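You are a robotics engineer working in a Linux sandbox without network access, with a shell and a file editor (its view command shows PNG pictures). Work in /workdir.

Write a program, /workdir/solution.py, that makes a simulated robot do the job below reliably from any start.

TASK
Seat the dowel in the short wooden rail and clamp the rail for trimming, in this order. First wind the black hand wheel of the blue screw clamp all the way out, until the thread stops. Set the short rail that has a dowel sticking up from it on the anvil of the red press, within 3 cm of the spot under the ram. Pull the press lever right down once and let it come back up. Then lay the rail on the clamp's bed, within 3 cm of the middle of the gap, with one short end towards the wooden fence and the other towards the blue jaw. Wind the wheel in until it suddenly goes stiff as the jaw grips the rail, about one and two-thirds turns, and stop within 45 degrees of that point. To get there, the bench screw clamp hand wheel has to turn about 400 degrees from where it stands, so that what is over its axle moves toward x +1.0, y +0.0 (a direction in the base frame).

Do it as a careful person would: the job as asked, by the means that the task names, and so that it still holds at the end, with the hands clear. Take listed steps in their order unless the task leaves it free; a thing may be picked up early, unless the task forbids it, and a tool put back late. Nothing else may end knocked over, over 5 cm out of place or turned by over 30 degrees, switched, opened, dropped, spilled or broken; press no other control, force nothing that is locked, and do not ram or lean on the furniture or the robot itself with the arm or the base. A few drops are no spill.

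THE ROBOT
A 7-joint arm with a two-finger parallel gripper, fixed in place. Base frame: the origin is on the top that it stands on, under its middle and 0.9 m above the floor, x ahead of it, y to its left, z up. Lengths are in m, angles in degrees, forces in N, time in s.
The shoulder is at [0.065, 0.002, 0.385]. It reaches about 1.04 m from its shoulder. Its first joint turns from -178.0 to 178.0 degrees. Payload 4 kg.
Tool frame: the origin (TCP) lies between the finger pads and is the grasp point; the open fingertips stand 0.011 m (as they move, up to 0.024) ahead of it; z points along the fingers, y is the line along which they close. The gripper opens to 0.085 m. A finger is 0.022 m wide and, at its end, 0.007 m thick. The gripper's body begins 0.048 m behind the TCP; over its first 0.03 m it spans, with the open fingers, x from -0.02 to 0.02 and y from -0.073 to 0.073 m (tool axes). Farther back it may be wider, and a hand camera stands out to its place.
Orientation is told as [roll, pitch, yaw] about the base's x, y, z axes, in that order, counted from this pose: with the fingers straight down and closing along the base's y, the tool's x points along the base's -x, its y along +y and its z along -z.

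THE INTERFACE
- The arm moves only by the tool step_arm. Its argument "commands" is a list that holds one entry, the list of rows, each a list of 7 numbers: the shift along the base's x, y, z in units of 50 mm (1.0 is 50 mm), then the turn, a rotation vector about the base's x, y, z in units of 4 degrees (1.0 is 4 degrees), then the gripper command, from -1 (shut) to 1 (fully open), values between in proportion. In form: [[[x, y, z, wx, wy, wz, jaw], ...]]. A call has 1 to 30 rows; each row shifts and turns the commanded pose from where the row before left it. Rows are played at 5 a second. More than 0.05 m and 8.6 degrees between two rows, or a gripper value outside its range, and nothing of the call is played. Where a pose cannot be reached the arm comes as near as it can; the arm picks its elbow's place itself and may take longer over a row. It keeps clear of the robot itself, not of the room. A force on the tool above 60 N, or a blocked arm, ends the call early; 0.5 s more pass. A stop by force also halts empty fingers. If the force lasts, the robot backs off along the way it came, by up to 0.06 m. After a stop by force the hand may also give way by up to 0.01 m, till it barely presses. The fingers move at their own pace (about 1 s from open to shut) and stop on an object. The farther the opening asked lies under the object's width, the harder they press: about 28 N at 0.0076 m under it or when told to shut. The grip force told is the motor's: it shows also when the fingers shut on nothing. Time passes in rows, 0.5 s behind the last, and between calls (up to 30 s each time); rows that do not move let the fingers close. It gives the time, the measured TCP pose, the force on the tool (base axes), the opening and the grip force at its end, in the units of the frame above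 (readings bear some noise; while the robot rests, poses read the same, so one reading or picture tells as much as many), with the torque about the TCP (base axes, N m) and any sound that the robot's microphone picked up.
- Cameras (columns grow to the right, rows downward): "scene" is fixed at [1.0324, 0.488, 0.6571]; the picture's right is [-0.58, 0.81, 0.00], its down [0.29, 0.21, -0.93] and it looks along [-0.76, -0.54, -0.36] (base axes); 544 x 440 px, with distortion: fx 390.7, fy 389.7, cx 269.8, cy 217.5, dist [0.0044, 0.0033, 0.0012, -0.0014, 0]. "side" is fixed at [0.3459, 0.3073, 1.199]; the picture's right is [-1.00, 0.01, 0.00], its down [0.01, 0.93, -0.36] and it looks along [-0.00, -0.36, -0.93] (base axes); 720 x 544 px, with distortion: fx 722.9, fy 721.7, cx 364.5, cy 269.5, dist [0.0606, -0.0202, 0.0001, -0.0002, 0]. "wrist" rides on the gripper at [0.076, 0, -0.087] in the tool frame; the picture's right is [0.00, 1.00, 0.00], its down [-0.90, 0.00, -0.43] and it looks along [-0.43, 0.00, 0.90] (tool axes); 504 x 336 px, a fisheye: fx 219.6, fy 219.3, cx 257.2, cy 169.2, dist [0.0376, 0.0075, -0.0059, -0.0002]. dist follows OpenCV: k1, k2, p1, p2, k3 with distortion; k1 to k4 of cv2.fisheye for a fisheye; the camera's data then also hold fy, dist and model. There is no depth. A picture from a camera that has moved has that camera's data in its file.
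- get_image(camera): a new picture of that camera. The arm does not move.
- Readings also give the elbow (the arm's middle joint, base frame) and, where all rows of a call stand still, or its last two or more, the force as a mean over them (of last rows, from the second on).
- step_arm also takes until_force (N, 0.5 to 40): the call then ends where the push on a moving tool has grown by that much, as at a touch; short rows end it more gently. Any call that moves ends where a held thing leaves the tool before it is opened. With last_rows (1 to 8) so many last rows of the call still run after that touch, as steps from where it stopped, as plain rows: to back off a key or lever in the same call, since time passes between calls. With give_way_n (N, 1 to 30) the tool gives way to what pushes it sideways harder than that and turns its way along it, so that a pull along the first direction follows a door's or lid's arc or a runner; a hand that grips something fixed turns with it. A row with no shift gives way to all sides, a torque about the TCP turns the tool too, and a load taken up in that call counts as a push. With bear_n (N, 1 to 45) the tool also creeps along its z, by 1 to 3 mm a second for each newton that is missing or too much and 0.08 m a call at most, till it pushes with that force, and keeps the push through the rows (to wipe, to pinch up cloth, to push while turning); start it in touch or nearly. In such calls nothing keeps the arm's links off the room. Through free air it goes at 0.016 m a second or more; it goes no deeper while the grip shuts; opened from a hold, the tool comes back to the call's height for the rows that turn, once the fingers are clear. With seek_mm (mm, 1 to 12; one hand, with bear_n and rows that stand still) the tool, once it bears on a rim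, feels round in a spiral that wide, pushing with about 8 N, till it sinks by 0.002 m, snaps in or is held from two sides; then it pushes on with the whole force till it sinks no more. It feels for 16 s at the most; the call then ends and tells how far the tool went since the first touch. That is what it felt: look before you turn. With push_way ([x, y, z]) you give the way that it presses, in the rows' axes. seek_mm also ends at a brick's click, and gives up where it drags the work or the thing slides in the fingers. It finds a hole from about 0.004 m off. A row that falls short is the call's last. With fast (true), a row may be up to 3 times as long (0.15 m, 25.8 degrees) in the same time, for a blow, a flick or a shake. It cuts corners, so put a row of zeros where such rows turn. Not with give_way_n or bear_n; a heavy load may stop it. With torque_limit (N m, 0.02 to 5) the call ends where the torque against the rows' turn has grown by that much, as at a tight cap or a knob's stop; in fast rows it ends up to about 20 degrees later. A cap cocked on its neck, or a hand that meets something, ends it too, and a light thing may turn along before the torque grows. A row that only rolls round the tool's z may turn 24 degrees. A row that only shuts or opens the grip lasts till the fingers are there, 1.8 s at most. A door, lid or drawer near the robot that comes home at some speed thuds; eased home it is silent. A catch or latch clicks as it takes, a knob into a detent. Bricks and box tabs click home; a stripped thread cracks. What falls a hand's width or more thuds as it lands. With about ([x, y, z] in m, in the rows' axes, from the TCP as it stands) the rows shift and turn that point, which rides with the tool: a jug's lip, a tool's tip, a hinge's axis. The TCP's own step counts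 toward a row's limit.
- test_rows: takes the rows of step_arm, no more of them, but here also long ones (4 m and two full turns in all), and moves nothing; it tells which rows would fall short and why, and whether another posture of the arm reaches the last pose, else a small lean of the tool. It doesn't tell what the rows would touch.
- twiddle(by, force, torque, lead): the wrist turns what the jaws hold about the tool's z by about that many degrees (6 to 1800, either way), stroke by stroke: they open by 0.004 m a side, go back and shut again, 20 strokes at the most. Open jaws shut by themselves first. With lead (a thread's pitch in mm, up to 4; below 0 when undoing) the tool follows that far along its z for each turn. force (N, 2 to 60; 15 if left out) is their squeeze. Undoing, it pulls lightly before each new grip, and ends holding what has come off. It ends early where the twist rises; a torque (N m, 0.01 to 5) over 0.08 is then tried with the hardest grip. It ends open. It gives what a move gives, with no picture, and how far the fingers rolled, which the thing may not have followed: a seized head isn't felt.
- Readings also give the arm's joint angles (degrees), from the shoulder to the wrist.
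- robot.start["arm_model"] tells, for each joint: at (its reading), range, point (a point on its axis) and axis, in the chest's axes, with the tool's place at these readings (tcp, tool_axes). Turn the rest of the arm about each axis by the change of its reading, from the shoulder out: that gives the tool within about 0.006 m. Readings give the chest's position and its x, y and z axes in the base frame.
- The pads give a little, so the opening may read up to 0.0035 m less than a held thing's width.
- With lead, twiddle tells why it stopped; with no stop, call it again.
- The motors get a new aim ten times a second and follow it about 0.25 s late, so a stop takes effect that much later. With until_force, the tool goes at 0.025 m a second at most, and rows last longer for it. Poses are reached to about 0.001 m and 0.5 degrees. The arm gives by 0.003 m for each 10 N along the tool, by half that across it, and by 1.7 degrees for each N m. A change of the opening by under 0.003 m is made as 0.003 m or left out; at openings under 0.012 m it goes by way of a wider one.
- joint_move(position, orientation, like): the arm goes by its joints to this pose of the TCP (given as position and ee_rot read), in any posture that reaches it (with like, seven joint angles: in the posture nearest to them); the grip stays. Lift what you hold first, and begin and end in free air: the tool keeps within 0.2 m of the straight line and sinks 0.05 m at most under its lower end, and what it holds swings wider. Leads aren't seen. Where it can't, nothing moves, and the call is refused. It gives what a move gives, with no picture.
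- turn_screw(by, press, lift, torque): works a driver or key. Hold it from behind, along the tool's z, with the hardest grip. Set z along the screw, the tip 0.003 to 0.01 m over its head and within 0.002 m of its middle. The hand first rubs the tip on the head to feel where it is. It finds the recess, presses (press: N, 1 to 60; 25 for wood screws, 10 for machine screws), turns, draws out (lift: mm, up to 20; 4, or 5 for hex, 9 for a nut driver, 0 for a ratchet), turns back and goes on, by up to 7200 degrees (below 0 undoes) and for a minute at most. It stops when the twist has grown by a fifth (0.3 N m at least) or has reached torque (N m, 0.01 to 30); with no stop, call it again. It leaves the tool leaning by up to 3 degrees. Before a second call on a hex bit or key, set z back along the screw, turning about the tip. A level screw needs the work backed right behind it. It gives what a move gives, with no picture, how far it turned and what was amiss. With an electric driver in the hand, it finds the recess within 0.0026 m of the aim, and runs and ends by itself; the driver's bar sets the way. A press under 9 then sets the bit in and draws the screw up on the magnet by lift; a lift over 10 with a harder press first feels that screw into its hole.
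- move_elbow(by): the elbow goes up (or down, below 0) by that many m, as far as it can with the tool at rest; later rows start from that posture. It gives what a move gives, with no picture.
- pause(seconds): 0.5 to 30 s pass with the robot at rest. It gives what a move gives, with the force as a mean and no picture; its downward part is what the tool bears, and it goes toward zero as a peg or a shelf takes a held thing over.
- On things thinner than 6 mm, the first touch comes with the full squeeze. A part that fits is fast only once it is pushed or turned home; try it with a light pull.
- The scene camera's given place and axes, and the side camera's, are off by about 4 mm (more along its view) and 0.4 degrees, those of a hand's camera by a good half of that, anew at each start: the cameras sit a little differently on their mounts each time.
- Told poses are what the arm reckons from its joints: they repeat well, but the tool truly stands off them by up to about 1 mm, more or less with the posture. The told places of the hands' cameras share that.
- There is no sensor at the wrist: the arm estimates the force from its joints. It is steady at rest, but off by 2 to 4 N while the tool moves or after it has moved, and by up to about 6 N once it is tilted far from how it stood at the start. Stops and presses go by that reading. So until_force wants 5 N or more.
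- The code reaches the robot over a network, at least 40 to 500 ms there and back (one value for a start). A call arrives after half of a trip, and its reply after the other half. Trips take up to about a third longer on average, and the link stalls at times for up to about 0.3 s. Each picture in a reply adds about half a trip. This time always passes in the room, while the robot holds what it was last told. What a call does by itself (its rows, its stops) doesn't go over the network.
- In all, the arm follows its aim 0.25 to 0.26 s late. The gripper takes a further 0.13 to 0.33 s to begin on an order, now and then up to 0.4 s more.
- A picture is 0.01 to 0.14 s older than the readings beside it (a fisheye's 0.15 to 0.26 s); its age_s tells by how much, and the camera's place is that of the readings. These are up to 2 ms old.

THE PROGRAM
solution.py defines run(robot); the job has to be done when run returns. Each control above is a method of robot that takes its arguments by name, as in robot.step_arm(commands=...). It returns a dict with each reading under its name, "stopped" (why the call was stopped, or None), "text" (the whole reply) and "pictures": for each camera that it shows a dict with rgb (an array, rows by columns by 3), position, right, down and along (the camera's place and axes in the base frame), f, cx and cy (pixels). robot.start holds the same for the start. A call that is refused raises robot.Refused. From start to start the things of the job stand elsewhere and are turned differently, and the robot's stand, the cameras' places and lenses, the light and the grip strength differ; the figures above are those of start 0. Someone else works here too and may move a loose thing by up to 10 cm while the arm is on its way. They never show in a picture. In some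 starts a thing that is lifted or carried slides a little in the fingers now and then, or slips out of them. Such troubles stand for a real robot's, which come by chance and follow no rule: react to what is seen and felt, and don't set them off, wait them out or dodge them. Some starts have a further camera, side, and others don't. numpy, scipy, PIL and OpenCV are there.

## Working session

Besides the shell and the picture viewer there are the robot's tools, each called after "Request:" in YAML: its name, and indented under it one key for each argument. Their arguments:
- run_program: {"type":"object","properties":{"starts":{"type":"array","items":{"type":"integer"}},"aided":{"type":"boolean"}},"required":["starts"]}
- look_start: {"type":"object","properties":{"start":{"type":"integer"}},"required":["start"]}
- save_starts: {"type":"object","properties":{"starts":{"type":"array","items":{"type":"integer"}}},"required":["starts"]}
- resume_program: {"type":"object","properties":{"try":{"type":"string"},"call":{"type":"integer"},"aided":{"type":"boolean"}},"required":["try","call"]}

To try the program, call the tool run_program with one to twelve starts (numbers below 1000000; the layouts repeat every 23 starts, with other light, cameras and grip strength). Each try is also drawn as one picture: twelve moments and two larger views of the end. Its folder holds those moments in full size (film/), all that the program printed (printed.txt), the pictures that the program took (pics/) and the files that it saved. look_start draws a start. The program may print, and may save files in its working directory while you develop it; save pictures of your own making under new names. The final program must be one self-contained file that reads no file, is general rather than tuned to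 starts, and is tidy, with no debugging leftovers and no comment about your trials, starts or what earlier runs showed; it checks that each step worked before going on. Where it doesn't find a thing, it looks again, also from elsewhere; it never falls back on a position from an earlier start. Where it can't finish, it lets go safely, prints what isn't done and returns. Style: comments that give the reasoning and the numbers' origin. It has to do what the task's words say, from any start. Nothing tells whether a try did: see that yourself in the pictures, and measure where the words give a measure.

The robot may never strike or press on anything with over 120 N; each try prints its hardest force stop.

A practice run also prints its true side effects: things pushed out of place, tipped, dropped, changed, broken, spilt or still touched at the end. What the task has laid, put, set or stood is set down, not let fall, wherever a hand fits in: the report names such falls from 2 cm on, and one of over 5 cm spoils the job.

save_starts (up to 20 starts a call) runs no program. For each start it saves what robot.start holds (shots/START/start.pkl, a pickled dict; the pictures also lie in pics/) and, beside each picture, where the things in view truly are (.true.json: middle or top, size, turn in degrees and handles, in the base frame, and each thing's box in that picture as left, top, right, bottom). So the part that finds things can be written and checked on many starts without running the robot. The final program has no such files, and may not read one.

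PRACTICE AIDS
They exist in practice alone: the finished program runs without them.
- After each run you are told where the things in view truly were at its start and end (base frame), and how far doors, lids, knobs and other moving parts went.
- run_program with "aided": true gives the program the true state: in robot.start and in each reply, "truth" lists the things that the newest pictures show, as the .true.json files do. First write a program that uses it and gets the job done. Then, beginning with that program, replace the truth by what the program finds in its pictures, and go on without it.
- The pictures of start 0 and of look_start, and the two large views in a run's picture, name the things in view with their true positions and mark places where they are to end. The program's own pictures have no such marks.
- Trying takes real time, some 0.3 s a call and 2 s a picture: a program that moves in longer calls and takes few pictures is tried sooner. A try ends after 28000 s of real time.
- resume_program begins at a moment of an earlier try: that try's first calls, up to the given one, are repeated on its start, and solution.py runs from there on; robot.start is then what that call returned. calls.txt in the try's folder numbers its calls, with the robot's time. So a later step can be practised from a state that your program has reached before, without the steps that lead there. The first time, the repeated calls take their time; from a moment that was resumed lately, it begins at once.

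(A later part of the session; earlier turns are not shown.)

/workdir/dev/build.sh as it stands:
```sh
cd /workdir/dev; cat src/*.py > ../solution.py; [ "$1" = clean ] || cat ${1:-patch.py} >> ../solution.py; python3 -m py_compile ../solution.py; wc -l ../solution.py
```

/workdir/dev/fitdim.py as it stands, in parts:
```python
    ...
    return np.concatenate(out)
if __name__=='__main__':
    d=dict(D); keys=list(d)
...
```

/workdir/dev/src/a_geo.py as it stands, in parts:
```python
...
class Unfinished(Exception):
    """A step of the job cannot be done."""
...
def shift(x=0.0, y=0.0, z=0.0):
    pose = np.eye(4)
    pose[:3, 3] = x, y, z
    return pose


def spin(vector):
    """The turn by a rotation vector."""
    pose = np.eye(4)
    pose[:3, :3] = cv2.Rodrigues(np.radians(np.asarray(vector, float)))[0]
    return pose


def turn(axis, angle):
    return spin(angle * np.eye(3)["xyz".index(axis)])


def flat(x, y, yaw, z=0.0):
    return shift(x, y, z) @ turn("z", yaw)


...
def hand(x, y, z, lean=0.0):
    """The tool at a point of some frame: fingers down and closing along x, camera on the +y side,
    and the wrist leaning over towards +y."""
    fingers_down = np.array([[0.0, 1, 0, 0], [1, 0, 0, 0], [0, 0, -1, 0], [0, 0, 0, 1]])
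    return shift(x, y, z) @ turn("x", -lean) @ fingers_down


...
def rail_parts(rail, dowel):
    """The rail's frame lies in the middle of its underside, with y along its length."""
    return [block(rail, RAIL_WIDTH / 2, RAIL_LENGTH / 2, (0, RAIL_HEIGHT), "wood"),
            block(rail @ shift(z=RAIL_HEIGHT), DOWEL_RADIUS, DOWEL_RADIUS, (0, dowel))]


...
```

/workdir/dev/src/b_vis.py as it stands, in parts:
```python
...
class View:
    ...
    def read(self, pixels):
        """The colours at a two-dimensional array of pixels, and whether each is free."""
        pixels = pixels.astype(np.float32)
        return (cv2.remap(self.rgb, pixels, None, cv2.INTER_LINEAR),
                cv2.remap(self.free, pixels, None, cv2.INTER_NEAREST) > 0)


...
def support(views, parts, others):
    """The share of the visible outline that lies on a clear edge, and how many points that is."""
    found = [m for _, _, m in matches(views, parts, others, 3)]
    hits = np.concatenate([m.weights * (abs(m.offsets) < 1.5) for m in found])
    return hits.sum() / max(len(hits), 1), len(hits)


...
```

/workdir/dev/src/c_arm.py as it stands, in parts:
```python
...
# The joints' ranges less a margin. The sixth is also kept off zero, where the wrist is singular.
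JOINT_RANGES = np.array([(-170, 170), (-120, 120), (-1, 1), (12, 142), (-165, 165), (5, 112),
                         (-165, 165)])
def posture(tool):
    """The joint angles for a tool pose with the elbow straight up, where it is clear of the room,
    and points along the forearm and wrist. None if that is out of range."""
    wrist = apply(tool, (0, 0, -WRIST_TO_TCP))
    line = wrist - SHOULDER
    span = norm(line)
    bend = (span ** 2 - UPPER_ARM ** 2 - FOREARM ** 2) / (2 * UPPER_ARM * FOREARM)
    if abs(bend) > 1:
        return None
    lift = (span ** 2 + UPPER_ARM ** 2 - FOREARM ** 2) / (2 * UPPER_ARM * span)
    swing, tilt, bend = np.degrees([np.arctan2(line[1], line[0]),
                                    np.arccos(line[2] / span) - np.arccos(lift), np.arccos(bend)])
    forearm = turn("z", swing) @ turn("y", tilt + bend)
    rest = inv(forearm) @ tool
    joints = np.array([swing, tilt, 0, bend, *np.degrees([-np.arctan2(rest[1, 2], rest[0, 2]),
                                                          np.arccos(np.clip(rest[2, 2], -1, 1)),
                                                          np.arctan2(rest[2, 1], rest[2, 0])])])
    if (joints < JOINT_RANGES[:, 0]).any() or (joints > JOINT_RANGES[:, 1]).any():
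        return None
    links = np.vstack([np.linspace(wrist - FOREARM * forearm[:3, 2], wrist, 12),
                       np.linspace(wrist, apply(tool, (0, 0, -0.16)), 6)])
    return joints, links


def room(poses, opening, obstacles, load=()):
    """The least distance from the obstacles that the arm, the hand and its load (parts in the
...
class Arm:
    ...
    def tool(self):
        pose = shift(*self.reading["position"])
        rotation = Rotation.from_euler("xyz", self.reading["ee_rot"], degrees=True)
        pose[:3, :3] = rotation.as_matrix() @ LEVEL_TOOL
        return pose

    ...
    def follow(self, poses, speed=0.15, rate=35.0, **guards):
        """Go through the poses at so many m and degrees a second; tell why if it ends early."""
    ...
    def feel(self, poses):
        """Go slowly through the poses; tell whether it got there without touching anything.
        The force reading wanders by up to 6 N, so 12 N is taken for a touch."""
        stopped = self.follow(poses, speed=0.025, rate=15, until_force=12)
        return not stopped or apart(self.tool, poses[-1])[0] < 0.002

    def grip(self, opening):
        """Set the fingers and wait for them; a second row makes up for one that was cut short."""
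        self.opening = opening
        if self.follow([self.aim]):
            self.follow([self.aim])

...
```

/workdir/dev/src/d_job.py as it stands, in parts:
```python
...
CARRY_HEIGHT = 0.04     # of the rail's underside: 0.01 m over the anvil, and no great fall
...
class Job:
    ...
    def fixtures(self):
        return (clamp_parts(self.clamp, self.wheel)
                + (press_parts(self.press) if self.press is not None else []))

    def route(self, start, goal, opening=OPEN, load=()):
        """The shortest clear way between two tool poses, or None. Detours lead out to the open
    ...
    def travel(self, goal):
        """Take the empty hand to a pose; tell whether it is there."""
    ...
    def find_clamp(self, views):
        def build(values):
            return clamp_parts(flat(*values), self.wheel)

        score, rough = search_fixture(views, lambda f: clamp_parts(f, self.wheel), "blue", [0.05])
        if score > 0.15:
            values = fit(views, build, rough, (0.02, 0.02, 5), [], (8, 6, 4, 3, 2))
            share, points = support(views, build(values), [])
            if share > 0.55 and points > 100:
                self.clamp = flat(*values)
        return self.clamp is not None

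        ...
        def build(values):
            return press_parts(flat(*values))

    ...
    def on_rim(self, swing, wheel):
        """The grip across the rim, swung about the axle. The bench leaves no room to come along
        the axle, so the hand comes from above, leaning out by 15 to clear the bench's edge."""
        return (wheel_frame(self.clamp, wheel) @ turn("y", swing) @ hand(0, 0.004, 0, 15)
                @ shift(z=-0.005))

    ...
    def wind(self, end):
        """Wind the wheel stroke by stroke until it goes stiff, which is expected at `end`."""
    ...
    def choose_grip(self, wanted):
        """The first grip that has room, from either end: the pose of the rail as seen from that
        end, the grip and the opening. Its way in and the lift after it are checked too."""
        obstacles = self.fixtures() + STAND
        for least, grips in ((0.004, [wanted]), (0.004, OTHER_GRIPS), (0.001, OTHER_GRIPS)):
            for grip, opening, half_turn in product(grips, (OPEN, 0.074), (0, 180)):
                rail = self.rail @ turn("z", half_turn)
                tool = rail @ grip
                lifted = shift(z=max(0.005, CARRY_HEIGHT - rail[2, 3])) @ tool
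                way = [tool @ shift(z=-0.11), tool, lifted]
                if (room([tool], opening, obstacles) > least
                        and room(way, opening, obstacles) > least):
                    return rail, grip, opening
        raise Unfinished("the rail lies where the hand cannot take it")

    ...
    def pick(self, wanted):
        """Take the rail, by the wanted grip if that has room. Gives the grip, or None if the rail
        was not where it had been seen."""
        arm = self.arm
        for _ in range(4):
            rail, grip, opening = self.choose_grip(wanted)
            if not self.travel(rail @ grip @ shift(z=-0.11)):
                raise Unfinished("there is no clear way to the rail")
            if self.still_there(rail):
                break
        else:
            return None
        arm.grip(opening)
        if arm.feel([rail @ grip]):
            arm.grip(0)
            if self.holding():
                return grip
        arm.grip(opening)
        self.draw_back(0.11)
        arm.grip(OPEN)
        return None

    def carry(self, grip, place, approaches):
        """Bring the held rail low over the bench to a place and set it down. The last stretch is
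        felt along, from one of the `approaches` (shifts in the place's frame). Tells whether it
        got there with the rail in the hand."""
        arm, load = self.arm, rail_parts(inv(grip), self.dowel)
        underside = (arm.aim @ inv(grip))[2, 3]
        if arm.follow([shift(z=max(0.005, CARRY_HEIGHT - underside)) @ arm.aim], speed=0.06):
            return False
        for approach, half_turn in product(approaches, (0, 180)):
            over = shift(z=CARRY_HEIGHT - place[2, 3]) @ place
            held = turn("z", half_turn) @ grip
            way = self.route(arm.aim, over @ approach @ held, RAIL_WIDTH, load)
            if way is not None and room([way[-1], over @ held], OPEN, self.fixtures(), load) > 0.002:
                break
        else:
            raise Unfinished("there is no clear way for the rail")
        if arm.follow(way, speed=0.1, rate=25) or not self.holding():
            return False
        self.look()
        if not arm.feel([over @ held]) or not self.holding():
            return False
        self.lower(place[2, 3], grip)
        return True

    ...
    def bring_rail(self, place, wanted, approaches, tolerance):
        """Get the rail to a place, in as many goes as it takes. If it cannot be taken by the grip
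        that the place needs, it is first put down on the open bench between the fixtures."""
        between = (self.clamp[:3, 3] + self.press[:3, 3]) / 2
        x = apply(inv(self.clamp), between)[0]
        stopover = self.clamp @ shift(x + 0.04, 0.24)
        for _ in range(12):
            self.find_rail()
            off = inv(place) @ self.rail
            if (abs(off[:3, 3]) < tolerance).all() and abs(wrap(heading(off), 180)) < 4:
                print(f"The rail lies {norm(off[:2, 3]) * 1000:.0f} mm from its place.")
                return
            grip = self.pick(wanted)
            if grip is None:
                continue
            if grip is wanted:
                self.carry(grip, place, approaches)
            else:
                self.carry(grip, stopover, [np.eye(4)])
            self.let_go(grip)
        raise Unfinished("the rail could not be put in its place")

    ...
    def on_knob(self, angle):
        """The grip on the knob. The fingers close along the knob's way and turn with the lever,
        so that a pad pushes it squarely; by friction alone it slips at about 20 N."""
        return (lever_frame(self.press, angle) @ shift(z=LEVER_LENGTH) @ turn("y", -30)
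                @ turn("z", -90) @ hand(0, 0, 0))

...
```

```bash
cd /workdir/dev; cat > mock.py <<'E'
from lib import *
import time, sys, tr
RAILS=[(.474,-.128),(.56,.045),(.447,-.14),(.533,.008),(.738,.017),(.747,-.057),(.476,-.104),(.636,.009),(.392,.068),(.657,.022),(.751,-.092),(.744,-.095),(.475,.035),(.613,.073),(.514,.073),(.723,-.083),(.507,.005),(.533,.021),(.466,.029),(.376,.066),(.53,.08),(.471,.007),(.694,.066)]
YAW=[0 if i in(0,1,7,8,12,21) else -45 if i in (9,13) else 45 for i in range(23)]
class Fake:
    class Refused(Exception): pass
    def __init__(s,B,rail):
        s.B=B; s.rail=B@rail; s.T=B@hand(.44,.05,.56); s.w=OPEN; s.held=None; s.t=0; s.bad=[]; s.wheel=400; s.onwheel=False; s.start=s.rep(); s.picks=[]
    def rep(s):
        p=posture(s.T)
        if p is None: s.bad.append((inv(s.B)@s.T)[:3,3].round(2).tolist())
        tq=0 if not s.onwheel else min(0,s.wheel)*.12+max(0,s.wheel-600)*.12
        return dict(position=s.T[:3,3].tolist(),ee_rot=Rotation.from_matrix(s.T[:3,:3]@LEVEL_TOOL).as_euler('xyz',degrees=True),grip_width=s.w,force=[0,0,0],moment=tq*s.B[:3,1],stopped=None,**{'joint angles':[0]*7})
    def step_arm(s,commands,**k):
        s.t+=.7
        for r in commands[0]:
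            assert norm(r[:3])<=1.0001 and norm(r[3:6])*4<=8.6 and -1<=r[6]<=1
            p=s.T[:3,3]+.05*np.array(r[:3]); s.T=spin(4*np.array(r[3:6]))@s.T; s.T[:3,3]=p; s.t+=.2
            if s.onwheel: s.wheel-=4*np.dot(r[3:6],s.B[:3,1])
            w=OPEN*(r[6]+1)/2; b=(inv(s.B)@s.T)[:3,3]
            if w<.05:
                s.onwheel=norm(b-[.3,.14,.042])<.03
                if not s.onwheel and s.held is None and norm(p-s.rail[:3,3])<.06: s.held=inv(s.T)@s.rail; s.picks.append([i for i,g in enumerate([PRESS_GRIP,CLAMP_GRIP]+OTHER_GRIPS) if any(np.allclose(inv(s.held),turn('z',h)@g,atol=1e-4) for h in (0,180))][:1])
                s.w=.071 if s.onwheel else .06 if s.held is not None else .032
            else:
                if s.held is not None: s.rail[2,3]+=.004
                s.w=w; s.held=None; s.onwheel=False
            if s.held is not None: s.rail=s.T@s.held
            s.rep()
        return s.rep()
    def pause(s,**k): return s.rep()
    def get_image(s,**k): return None
def dry(yaw,rail,steps_=None,quiet=True):
    B=turn('z',yaw); f=Fake(B,rail); j=Job(f); j.clamp=B@shift(.3,-.22); j.press=B@shift(.6,-.12); j.rail=f.rail.copy()
    j.look=lambda:None
    def see(v,c,h): j.rail=f.rail.copy(); return True
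    j.see_rail=see; j.read_wheel=lambda:None
    return f,j
if __name__=='__main__':
    import io,contextlib
    for yaw in (0,45,-45):
        f,j=dry(yaw,shift(.474,-.128))
        print(yaw,[posture(j.clamp@hand(x,y,.56)) is not None for x,y in ((0.14, 0.27), (0.3, 0.35), (0.05, 0.4), (0.2, 0.1))],[j.travel(p) for p in (j.press @ hand(0, 0.22, 0.24, 35),j.clamp @ hand(0.15, 0.22, 0.24, 15),j.clamp @ flat(0.1, 0.22, -90) @ hand(0, 0, 0.2, 5),j.clamp @ hand(0.03, 0.28, 0.16, 20))],f.bad)
    for i in range(23):
        f,j=dry(YAW[i],shift(*RAILS[i])); t=time.time(); msg='ok'
        tasks=[lambda:j.wind(0),j.rail_to_press]+([j.pull_lever,j.rail_to_clamp,lambda:j.wind(WHEEL_TIGHT)] if i in(0,2,9) else [])
        try:
            with contextlib.redirect_stdout(io.StringIO()):
                for k,task in enumerate(tasks): task()
        except Unfinished as e: msg=f'{k} {e}'
        print(i,YAW[i],RAILS[i],msg,f.picks,'sim',round(f.t),'cpu',round(time.time()-t),round(f.wheel),f.bad[:3],len(f.bad))
E
python3 mock.py
```

```text
0 [True, False, True, True] [True, True, True, True] []
45 [True, False, True, True] [True, True, True, True] []
-45 [True, False, True, True] [True, True, True, True] []
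0 0 (0.474, -0.128) 1 there is no clear way for the rail [[0]] sim 80 cpu 0 -8 [[0.47, -0.14, 0.18]] 1
1 0 (0.56, 0.045) ok [[0]] sim 85 cpu 0 -8 [] 0
2 45 (0.447, -0.14) ok [[8], [0], [0], [1]] sim 298 cpu 2 610 [[0.3, -0.15, 0.08], [0.3, -0.14, 0.09], [0.3, -0.14, 0.11]] 3
3 45 (0.533, 0.008) ok [[0]] sim 85 cpu 0 -8 [] 0
4 45 (0.738, 0.017) ok [[1], [0]] sim 109 cpu 1 -8 [] 0
5 45 (0.747, -0.057) ok [[1], [0]] sim 110 cpu 1 -8 [] 0
6 45 (0.476, -0.104) 1 there is no clear way to the rail [] sim 63 cpu 0 -8 [] 0
7 0 (0.636, 0.009) ok [[0]] sim 86 cpu 0 -8 [] 0
8 0 (0.392, 0.068) ok [[1], [0]] sim 105 cpu 0 -8 [] 0
9 -45 (0.657, 0.022) ok [[0], [0], [1]] sim 278 cpu 2 610 [] 0
10 45 (0.751, -0.092) ok [[1], [0]] sim 111 cpu 1 -8 [] 0
11 45 (0.744, -0.095) ok [[0]] sim 88 cpu 0 -8 [] 0
12 0 (0.475, 0.035) ok [[0]] sim 85 cpu 0 -8 [] 0
13 -45 (0.613, 0.073) ok [[0]] sim 86 cpu 0 -8 [] 0
14 45 (0.514, 0.073) ok [[0]] sim 86 cpu 0 -8 [] 0
15 45 (0.723, -0.083) ok [[0]] sim 87 cpu 0 -8 [] 0
16 45 (0.507, 0.005) ok [[0]] sim 85 cpu 0 -8 [] 0
17 45 (0.533, 0.021) ok [[0]] sim 85 cpu 0 -8 [] 0
18 45 (0.466, 0.029) ok [[0]] sim 86 cpu 0 -8 [] 0
19 45 (0.376, 0.066) ok [[1], [0]] sim 106 cpu 0 -8 [] 0
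20 45 (0.53, 0.08) ok [[0]] sim 86 cpu 0 -8 [] 0
21 0 (0.471, 0.007) ok [[0]] sim 86 cpu 0 -8 [] 0
22 45 (0.694, 0.066) ok [[1], [0]] sim 108 cpu 1 -8 [] 0
```

```bash
cd /workdir/dev; cat > t3.py <<'E'
from mock import *
import mock, lib
JR=JOINT_RANGES.copy(); JOINT_RANGES[:]=[[-999,999]]
for yaw in (0,45,-45):
    B=turn('z',yaw); print('stand',yaw)
    for name,P in dict(corr30=hand(.474,-.093,.026,30),corr30up=hand(.474,-.093,.066,30),corr30hov=hand(.474,-.093,.026,30)@shift(z=-.11),corr15=hand(.474,-.14,.066,15),corr15hi=hand(.474,-.14,.18,15),corr0=hand(.45,-.14,.03,0),bed15=hand(.3,-.158,.044,15),bedhov=hand(.3,-.158,.044,15)@shift(z=-.11),bedin=hand(.38,-.158,.066,15),bed20=hand(.3,-.158,.044,20),anvil=hand(.6,-.085,.056,30),stop=hand(.49,.02,.026,15),stop30=hand(.49,.055,.026,30)).items():
        print('  ',name,posture(B@P)[0].round())
    f,j=dry(yaw,shift(.474,-.128))
    for a in (0,30,60,80,100): print('   lever',a,posture(j.on_knob(a))[0].round(),room([j.on_knob(a)],.03,STAND).round(3))
    for a in (-4,30,68): print('   wheel',a,posture(j.on_rim(a,400))[0].round())
E
python3 t3.py
```

```text
stand 0
   corr30 [  8.  59.   0. 110.  65.  33.  20.]
   corr30up [  8.  53.   0. 112.  59.  35.  27.]
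   corr30hov [ 16.  46.   0. 110.  45.  43.  35.]
   corr15 [ -8.  49.   0. 112.  43.  22.  58.]
   corr15hi [ -8.  34.   0. 110.  26.  36.  77.]
   corr0 [-20.  52.   0. 113.  -0.  15. 110.]
   bed15 [-18.  51.   0. 143. 142.  23. -35.]
   bedhov [-12.  27.   0. 143.  66.  16.  37.]
   bedin [-14.  46.   0. 129.  85.  15.  20.]
   bed20 [-12.  53.   0. 144. 136.  29. -37.]
   anvil [ 7. 62.  0. 85. 43. 47. 49.]
   stop [ 13.  55.   0. 107.  36.  26.  43.]
   stop30 [26. 61.  0. 98. 41. 43. 28.]
   lever 0 [-34.  13.   0.  90. -27.  58.  42.] 0.224
   lever 30 [  6.   6.   0. 104.  32.  45. -18.] 0.156
   lever 60 [ 36.  27.   0. 108.  66.  68. -61.] 0.201
   lever 80 [ 44.  49.   0. 103.  71.  82. -71.] 0.244
   lever 100 [ 46.  72.   0.  93.  75.  96. -74.] 0.148
   wheel -4 [ 46.  49.   0. 132.  63.  15. -19.]
   wheel 30 [ 30.  58.   0. 104.  -1.  50.  65.]
   wheel 68 [23. 83.  0. 68. -7. 97. 81.]
stand 45
   corr30 [ 59.  60.   0. 105.  55.  36.  25.]
   corr30up [ 59.  54.   0. 107.  51.  39.  31.]
   corr30hov [ 65.  48.   0. 104.  40.  47.  37.]
   corr15 [ 43.  49.   0. 110.  38.  25.  57.]
   corr15hi [ 43.  35.   0. 108.  24.  39.  73.]
   corr0 [ 32.  52.   0. 112.  -0.  16. 103.]
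   bed15 [ 37.  51.   0. 141. 133.  21. -37.]
   bedhov [ 43.  28.   0. 141.  55.  19.  39.]
   bedin [ 39.  46.   0. 127.  71.  16.  25.]
   bed20 [ 43.  53.   0. 141. 125.  25. -36.]
   anvil [56. 63.  0. 79. 39. 51. 50.]
   stop [ 63.  57.   0. 101.  29.  30.  46.]
   stop30 [74. 63.  0. 91. 36. 48. 31.]
   lever 0 [ 18.  12.   0.  91. -24.  55.  35.] 0.173
   lever 30 [ 57.   9.   0. 101.  34.  48. -25.] 0.116
   lever 60 [ 84.  31.   0. 100.  63.  71. -59.] 0.067
   lever 80 [ 91.  52.   0.  93.  69.  85. -66.] 0.11
   lever 100 [ 93.  74.   0.  83.  74.  98. -67.] 0.148
   wheel -4 [ 93.  50.   0. 124.  41.  20.   1.]
   wheel 30 [78. 60.  0. 97. -3. 56. 64.]
   wheel 68 [ 71.  86.   0.  59. -10. 104.  78.]
stand -45
   corr30 [-42.  59.   0. 108.  67.  33.  24.]
   corr30up [-42.  54.   0. 109.  61.  35.  31.]
   corr30hov [-35.  47.   0. 109.  48.  41.  39.]
   corr15 [-58.  50.   0. 107.  38.  24.  68.]
   corr15hi [-58.  36.   0. 105.  24.  38.  84.]
   corr0 [-69.  54.   0. 106.   0.  20. 114.]
   bed15 [-70.  50.   0. 137. 134.  19. -20.]
   bedhov [-65.  28.   0. 138.  60.  16.  51.]
   bedin [-65.  46.   0. 124.  72.  15.  39.]
   bed20 [-65.  52.   0. 138. 132.  25. -23.]
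   anvil [-42.  63.   0.  81.  43.  47.  54.]
   stop [-38.  56.   0. 105.  36.  26.  49.]
   stop30 [-25.  61.   0.  99.  45.  41.  30.]
   lever 0 [-82.  18.   0.  82. -27.  61.  44.] 0.256
   lever 30 [-46.   8.   0. 102.  28.  42.  -9.] 0.189
   lever 60 [-15.  26.   0. 109.  70.  63. -60.] 0.293
   lever 80 [ -6.  48.   0. 106.  76.  79. -72.] 0.244
   lever 100 [ -4.  71.   0.  96.  79.  94. -76.] 0.148
   wheel -4 [ -8.  49.   0. 135.  81.  14. -30.]
   wheel 30 [-21.  58.   0. 105.   3.  50.  67.]
   wheel 68 [-26.  84.   0.  68.  -2.  97.  83.]
```

```bash
cd /workdir/dev; python3 - <<'E'
s=open('src/c_arm.py').read()
s=s.replace("(12, 142)","(12, 144)")
open('src/c_arm.py','w').write(s)
s=open('src/d_job.py').read()
s=s.replace('''        end, the grip and the opening. Its way in and the lift after it are checked too."""''','''        end, the grip and the opening. The ways there and away with the rail are checked too."""''')
s=s.replace('''                if (room([tool], opening, obstacles) > least
                        and room(way, opening, obstacles) > least):
''','''                faces_wall = tool[:3, 0] @ self.clamp[:3, 1] < -0.35
                if (not faces_wall and room([tool], opening, obstacles) > least
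                        and room(way, opening, obstacles) > least
                        and self.route(self.arm.aim, way[0])
                        and self.way_for_rail(lifted, grip, self.stopover(), [np.eye(4)])):
''')
old=s[s.index('        arm, load = self.arm, rail_parts(inv(grip), self.dowel)\n'):s.index('        if arm.follow(way, speed=0.1')]
s=s.replace(old,'''        arm = self.arm
        underside = (arm.aim @ inv(grip))[2, 3]
        if arm.follow([shift(z=max(0.005, CARRY_HEIGHT - underside)) @ arm.aim], speed=0.06):
            return False
        way = self.way_for_rail(arm.aim, grip, place, approaches)
        if way is None:
            raise Unfinished("there is no clear way for the rail")
''')
s=s.replace('arm.follow(way, speed=0.1, rate=25)','arm.follow(way[:-1], speed=0.1, rate=25)').replace('arm.feel([over @ held])','arm.feel(way[-1:])')
s=s.replace('''    def carry(self''','''    def way_for_rail(self, start, grip, place, approaches):
        """Tool poses that bring the held rail over a place, either end first, or None. The last
        stretch begins at one of the `approaches`, which are shifts in the place's frame."""
        load = rail_parts(inv(grip), self.dowel)
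        over = shift(z=CARRY_HEIGHT - place[2, 3]) @ place
        held = grip if grip[1, 0] > 0 else turn("z", 180) @ grip
        for approach in approaches:
            way = self.route(start, over @ approach @ held, RAIL_WIDTH, load)
            if way and room([way[-1], over @ held], RAIL_WIDTH, self.fixtures(), load) > 0.002:
                return way + [over @ held]
        return None

    def stopover(self):
        """A place on the open bench, in front of the space between the clamp and the press."""
        return self.clamp @ shift(0.63 * (inv(self.clamp) @ self.press)[0, 3], 0.24)

    def carry(self''')
s=s.replace('''        held = grip if grip[1, 0] > 0 else turn("z", 180) @ grip
''','').replace('over @ approach @ held','over @ approach @ grip').replace('over @ held','over @ grip').replace('over a place, either end first, or None','over a place, or None')
old=s[s.index('        between = (self.clamp'):s.index('        for _ in range(12)')]
s=s.replace(old,'').replace('self.carry(grip, stopover,','self.carry(grip, self.stopover(),')
s=s.replace('''The last stretch is
        felt along, from one of the `approaches` (shifts in the place's frame). Tells whether it
        got there with the rail in the hand."""''','''The last stretch is
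        felt along. Tells whether it got there with the rail in the hand."""''')
s=s.replace('''        if score > 0.15:
            values = fit(views, build, rough, (0.02, 0.02, 5), [], (8, 6, 4, 3, 2))
            share, points = support(views, build(values), [])
            if share > 0.55''','''        if score > 0.05:
            values = fit(views, build, rough, (0.02, 0.02, 5), [], (8, 6, 4, 3, 2))
            share, points = support(views, build(values), [])
            if share > 0.55''')
s=s.replace('((0.14, 0.27), (0.3, 0.35), (0.05, 0.4), (0.2, 0.1))','((0.14, 0.27), (0.05, 0.38), (0.2, 0.12), (0.03, 0.2))')
open('src/d_job.py','w').write(s)
E
python3 mock.py; bash build.sh
```

```text
0 [True, False, True, True] [True, True, True, True] []
45 [True, False, True, True] [True, True, True, True] []
-45 [True, False, True, True] [True, True, True, True] []
0 0 (0.474, -0.128) ok [[0], [0], [1]] sim 279 cpu 2 610 [[0.3, -0.14, 0.09], [0.3, -0.14, 0.11]] 2
1 0 (0.56, 0.045) ok [[0]] sim 85 cpu 0 -8 [] 0
2 45 (0.447, -0.14) ok [[8], [0], [0], [1]] sim 298 cpu 2 610 [] 0
3 45 (0.533, 0.008) ok [[0]] sim 85 cpu 0 -8 [] 0
4 45 (0.738, 0.017) ok [[1], [0]] sim 109 cpu 1 -8 [] 0
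5 45 (0.747, -0.057) ok [[1], [0]] sim 110 cpu 1 -8 [] 0
6 45 (0.476, -0.104) ok [[1], [0]] sim 107 cpu 1 -8 [] 0
7 0 (0.636, 0.009) ok [[0]] sim 86 cpu 0 -8 [] 0
8 0 (0.392, 0.068) ok [[1], [0]] sim 105 cpu 1 -8 [] 0
9 -45 (0.657, 0.022) ok [[0], [0], [1]] sim 278 cpu 2 610 [] 0
10 45 (0.751, -0.092) ok [[1], [0]] sim 111 cpu 1 -8 [] 0
11 45 (0.744, -0.095) ok [[1], [0]] sim 111 cpu 1 -8 [] 0
12 0 (0.475, 0.035) ok [[0]] sim 85 cpu 0 -8 [] 0
13 -45 (0.613, 0.073) ok [[0]] sim 86 cpu 0 -8 [] 0
14 45 (0.514, 0.073) ok [[0]] sim 86 cpu 0 -8 [] 0
15 45 (0.723, -0.083) ok [[0]] sim 87 cpu 1 -8 [] 0
16 45 (0.507, 0.005) ok [[0]] sim 85 cpu 0 -8 [] 0
17 45 (0.533, 0.021) ok [[0]] sim 85 cpu 0 -8 [] 0
18 45 (0.466, 0.029) ok [[0]] sim 86 cpu 0 -8 [] 0
19 45 (0.376, 0.066) ok [[1], [0]] sim 106 cpu 1 -8 [] 0
20 45 (0.53, 0.08) ok [[0]] sim 86 cpu 0 -8 [] 0
21 0 (0.471, 0.007) ok [[0]] sim 86 cpu 0 -8 [] 0
22 45 (0.694, 0.066) ok [[1], [0]] sim 108 cpu 1 -8 [] 0
1060 ../solution.py
```

Request:
run_program:
  starts: [0,2]
  aided: true

```text
start 0: the program ran to its end; ended at 128 s after 88 calls; force stops 0; side effects: none; picture: runs/008_start0/film.png
truly, at the start (base frame, m): bench screw clamp hand wheel middle [0.297, 0.142, 0.04], turned to 400.0 degrees (shut 0.0, open 1800.0); rail with a started dowel middle [0.474, -0.128, 0.015], turned 90.0 degrees; press anvil top [0.6, -0.12, 0.03], turned 180.0 degrees; dowel press lever middle [0.551, -0.165, 0.348], turned to -0.0 degrees (shut 0.0, open 100.0); clamp bed top [0.3, -0.165, 0.018], turned 180.0 degrees; dowel press ram middle [0.6, -0.12, 0.22], slid to -0.0 (shut 0.0, open 0.056)
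truly, at the end (base frame, m): bench screw clamp hand wheel middle [0.297, 0.15, 0.04], turned to 39.9 degrees (shut 0.0, open 1800.0); rail with a started dowel middle [0.474, -0.128, 0.015], turned 90.0 degrees; press anvil top [0.6, -0.12, 0.03], turned 180.0 degrees; dowel press lever middle [0.551, -0.165, 0.348], turned to -0.0 degrees (shut 0.0, open 100.0); clamp bed top [0.3, -0.165, 0.018], turned 180.0 degrees; bench screw clamp jaw middle [0.3, -0.04, 0.039], slid to 0.0009 (shut 0.0, open 0.04); beech dowel middle [0.474, -0.128, 0.037], slid to 0.0 (shut 0.0, open 0.016); dowel press ram middle [0.6, -0.12, 0.22], slid to -0.0 (shut 0.0, open 0.056)
truly, parts that move: bench screw clamp hand wheel turns from 0 (shut) to 1800 (open) degrees: 400 at the start, 39.9 to 400 on the way, 39.9 at the end; dowel press lever turns from 0 (shut) to 100 (open) degrees: -0 at the start, -0 to -0 on the way, -0 at the end; dowel press ram slides from 0 (shut) to 56 (open) mm: -0 at the start, -0 to -0 on the way, -0 at the end; beech dowel slides from 0 (shut) to 16 (open) mm: 0 at the start, 0 to 0 on the way, 0 at the end; bench screw clamp jaw slides from 0 (shut) to 40 (open) mm: 8.9 at the start, 0.9 to 8.9 on the way, 0.9 at the end
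, -75.7] F [2.5, 1.2, 0.7] M [-0.01, -0.62, -0.43] 0.0701 27.3 [17, 85, -15, 67, 4, 97, 70] 
  #73 step_ follow<grip<wind 104.5 [0.3053, 0.1544, 0.0441] [-68.2, -5.8, -75.7] F [-2.7, -0.5, 0.7] M [0.05, -0.6, -0.46] 0.0853 0.0 [17, 85, -15, 67, 4, 97, 70] 
  #74 step_ follow<swing_open<wind 106.0 [0.2997, 0.1537, 0.0466] [-33.0, -12.7, -81.8] F [-1.1, -0.9, 0.4] M [0.25, -0.42, -0.35] 0.0853 0.1 [22, 61, -12, 102, 9, 54, 55] 
  #75 step_ follow<draw_back<wind 108.4 [0.351, 0.1789, 0.1287] [-33.1, -12.7, -81.8] F [-1.5, 0.2, -0.1] M [0.04, -0.21, -0.32] 0.0853 0.2 [22, 54, -14, 91, 8, 71, 56] 
  #76 joint swing_to<raise_elbow<wind 109.6 [0.3525, 0.1798, 0.1281] [-33.1, -12.7, -81.8] F [-1.1, 0.9, -0.1] M [-0.14, -0.35, -0.14] 0.0853 0.2 [29, 53, -2, 91, -1, 71, 65] 
  #78 pic wrist [(' hand wheel', 39.9), ('arted dowel', ([0.474, -0.128, 0.015], 90.0)), ('press lever', -0.0), ('beech dowel', 0.0), ('l press ram', -0.0)]
  == read_wheel -110
  #79 step_ follow<feel<wind 115.4 [0.2999, 0.1538, 0.0458] [-33.2, -12.7, -81.8] F [-1.4, 0.7, 0.8] M [0.15, -0.34, -0.13] 0.0853 0.0 [29, 60, -2, 102, 0, 54, 64] 
  #80 step_ follow<swing_open<wind 117.0 [0.3002, 0.1538, 0.0461] [-33.1, -12.7, -81.8] F [-1.5, 0.6, 1.0] M [0.16, -0.35, -0.15] 0.0853 0.1 [29, 60, -2, 102, 0, 54, 64] 
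  #81 step_ follow<draw_back<wind 118.5 [0.3508, 0.1801, 0.1287] [-32.9, -12.6, -81.8] F [-2.4, -0.6, -0.2] M [0.13, -0.49, -0.46] 0.0853 0.1 [29, 53, -2, 91, -1, 71, 64] 
  #83 pic wrist [(' hand wheel', 39.9), ('arted dowel', ([0.474, -0.128, 0.015], 90.0)), ('press lever', -0.0), ('beech dowel', 0.0), ('l press ram', -0.0)]
  == read_wheel -110
  #84 step_ follow<feel<wind 124.3 [0.2983, 0.1543, 0.0459] [-33.1, -12.6, -81.8] F [-1.5, -0.6, 1.3] M [0.28, -0.4, -0.09] 0.0853 0.1 [29, 60, -2, 102, 0, 53, 64] 
  #85 step_ follow<swing_open<wind 125.1 [0.2988, 0.1544, 0.0461] [-33.0, -12.6, -81.8] F [-1.4, -0.8, 1.4] M [0.3, -0.41, -0.1] 0.0853 0.0 [29, 60, -2, 102, 0, 53, 64] 
  #86 step_ follow<draw_back<wind 126.7 [0.3501, 0.1798, 0.1288] [-32.9, -12.6, -81.8] F [-1.6, -0.4, 0.9] M [0.06, -0.46, -0.65] 0.0853 0.0 [29, 53, -2, 92, 0, 70, 64] 
  #88 pic wrist [(' hand wheel', 39.9), ('arted dowel', ([0.474, -0.128, 0.015], 90.0)), ('press lever', -0.0), ('beech dowel', 0.0), ('l press ram', -0.0)]
  == read_wheel -110
Stopped: the wheel did not go stiff where it should. Not done: wind the wheel out; set the rail on the anvil; press the dowel home; lay the rail in the clamp; wind the wheel in

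start 2: the program ran to its end; ended at 151 s after 87 calls; force stops 0; side effects: none; picture: runs/008_start2/film.png
truly, at the start (base frame, m): bench screw clamp hand wheel middle [0.11, 0.311, 0.04], turned to 400.0 degrees (shut 0.0, open 1800.0); rail with a started dowel middle [0.415, 0.217, 0.015], turned 135.0 degrees; press anvil top [0.509, 0.339, 0.03], turned -135.0 degrees; dowel press lever middle [0.506, 0.272, 0.348], turned to -0.0 degrees (shut 0.0, open 100.0); clamp bed top [0.329, 0.095, 0.018], turned -135.0 degrees; tile levelling wedge middle [0.454, -0.225, 0.516], turned -138.0 degrees; mending plate middle [0.46, -0.227, 0.436], turned -136.0 degrees; mending plate middle [0.434, -0.249, 0.436], turned -136.0 degrees; second left screw drawer middle [0.467, -0.261, 0.525], slid to 0.0 (shut 0.0, open 0.125); top left screw drawer middle [0.467, -0.261, 0.598], slid to 0.0 (shut 0.0, open 0.125); third left screw drawer middle [0.467, -0.261, 0.452], slid to 0.0 (shut 0.0, open 0.125); brass cabinet knob middle [0.375, -0.288, 0.521], turned -117.0 degrees; lag screw middle [0.458, -0.227, 0.369], turned -138.0 degrees; magnetic catch middle [0.364, -0.29, 0.441], turned -136.0 degrees; lag screw middle [0.433, -0.252, 0.369], turned -133.0 degrees; bottom left screw drawer middle [0.467, -0.261, 0.379], slid to 0.0 (shut 0.0, open 0.125)
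truly, at the end (base frame, m): bench screw clamp hand wheel middle [0.104, 0.317, 0.04], turned to 45.1 degrees (shut 0.0, open 1800.0); rail with a started dowel middle [0.415, 0.217, 0.015], turned 135.0 degrees; press anvil top [0.509, 0.339, 0.03], turned -135.0 degrees; dowel press lever middle [0.506, 0.272, 0.348], turned to -0.0 degrees (shut 0.0, open 100.0); clamp bed top [0.329, 0.095, 0.018], turned -135.0 degrees; bench screw clamp jaw middle [0.241, 0.184, 0.039], slid to 0.001 (shut 0.0, open 0.04); beech dowel middle [0.415, 0.217, 0.037], slid to 0.0 (shut 0.0, open 0.016); dowel press ram middle [0.509, 0.339, 0.22], slid to -0.0 (shut 0.0, open 0.056)
truly, parts that move: bench screw clamp hand wheel turns from 0 (shut) to 1800 (open) degrees: 400 at the start, 45.1 to 400 on the way, 45.1 at the end; dowel press lever turns from 0 (shut) to 100 (open) degrees: -0 at the start, -0 to -0 on the way, -0 at the end; second left screw drawer slides from 0 (shut) to 125 (open) mm: 0 at the start, 0 to 0 on the way, 0 at the end; top left screw drawer slides from 0 (shut) to 125 (open) mm: 0 at the start, 0 to 0 on the way, 0 at the end; third left screw drawer slides from 0 (shut) to 125 (open) mm: 0 at the start, 0 to 0 on the way, 0 at the end; bottom left screw drawer slides from 0 (shut) to 125 (open) mm: 0 at the start, 0 to 0 on the way, 0 at the end; dowel press ram slides from 0 (shut) to 56 (open) mm: -0 at the start, -0 to -0 on the way, -0 at the end; beech dowel slides from 0 (shut) to 16 (open) mm: 0 at the start, 0 to 0 on the way, 0 at the end
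6.2, -31.0] F [-2.3, 0.4, 0.4] M [0.02, -0.09, 0.15] 0.0712 32.3 [68, 84, -11, 61, -2, 99, 70] 
  #72 step_ follow<stroke<wind 124.2 [0.1063, 0.3255, 0.0437] [-68.8, -5.3, -30.8] F [-1.9, -0.8, -1.0] M [-0.08, -0.01, 0.18] 0.0712 32.8 [67, 88, -11, 56, -2, 104, 71] 
  #73 step_ follow<grip<wind 125.7 [0.1064, 0.3255, 0.0437] [-68.8, -5.3, -30.8] F [-1.3, -0.1, -1.0] M [-0.14, -0.02, 0.01] 0.0853 0.1 [67, 88, -11, 56, -2, 104, 71] 
  #74 step_ follow<swing_open<wind 127.8 [0.1049, 0.3242, 0.0471] [-33.2, -12.5, -36.7] F [-1.1, -1.0, -0.4] M [0.12, -0.03, 0.07] 0.0853 0.0 [74, 62, -6, 93, 1, 60, 60] 
  #75 step_ follow<draw_back<wind 129.6 [0.1223, 0.3787, 0.1284] [-33.3, -12.5, -36.7] F [-1.8, -0.3, -3.0] M [-0.26, -0.08, -0.01] 0.0853 0.1 [74, 57, -7, 81, 2, 77, 59] 
  #77 pic wrist [(' hand wheel', 45.1), ('arted dowel', ([0.415, 0.217, 0.015], 135.0)), ('press lever', -0.0), ('beech dowel', 0.0), ('l press ram', -0.0)]
  == read_wheel -116
  #78 step_ follow<feel<wind 136.4 [0.1038, 0.3243, 0.0457] [-33.4, -12.5, -36.6] F [-1.5, 0.6, -1.6] M [-0.26, -0.04, 0.2] 0.0853 0.1 [74, 62, -6, 93, 2, 60, 59] 
  #79 step_ follow<swing_open<wind 137.5 [0.1038, 0.3245, 0.0458] [-33.3, -12.5, -36.6] F [-1.5, 0.6, -1.5] M [-0.25, -0.04, 0.21] 0.0853 0.0 [74, 62, -6, 93, 2, 60, 59] 
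  #80 step_ follow<draw_back<wind 139.3 [0.1216, 0.3791, 0.1287] [-33.3, -12.5, -36.7] F [-2.0, -1.3, -1.7] M [0.07, -0.15, 0.15] 0.0853 0.1 [74, 57, -6, 81, 1, 77, 60] 
  #82 pic wrist [(' hand wheel', 45.1), ('arted dowel', ([0.415, 0.217, 0.015], 135.0)), ('press lever', -0.0), ('beech dowel', 0.0), ('l press ram', -0.0)]
  == read_wheel -116
  #83 step_ follow<feel<wind 146.1 [0.1035, 0.3244, 0.0463] [-33.4, -12.5, -36.6] F [-0.5, 0.6, -0.6] M [-0.09, -0.02, 0.12] 0.0853 0.0 [74, 62, -6, 93, 2, 60, 59] 
  #84 step_ follow<swing_open<wind 147.2 [0.1037, 0.3249, 0.0466] [-33.3, -12.5, -36.6] F [-0.4, 0.6, -0.6] M [-0.08, -0.01, 0.11] 0.0853 0.0 [74, 62, -6, 93, 2, 60, 59] 
  #85 step_ follow<draw_back<wind 149.1 [0.1211, 0.3797, 0.1281] [-33.3, -12.5, -36.7] F [-1.1, -1.6, -0.6] M [0.12, -0.02, 0.12] 0.0853 0.0 [74, 57, -6, 81, 1, 77, 60] 
  #87 pic wrist [(' hand wheel', 45.1), ('arted dowel', ([0.415, 0.217, 0.015], 135.0)), ('press lever', -0.0), ('beech dowel', 0.0), ('l press ram', -0.0)]
  == read_wheel -116
Stopped: the wheel did not go stiff where it should. Not done: wind the wheel out; set the rail on the anvil; press the dowel home; lay the rail in the clamp; wind the wheel in
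```

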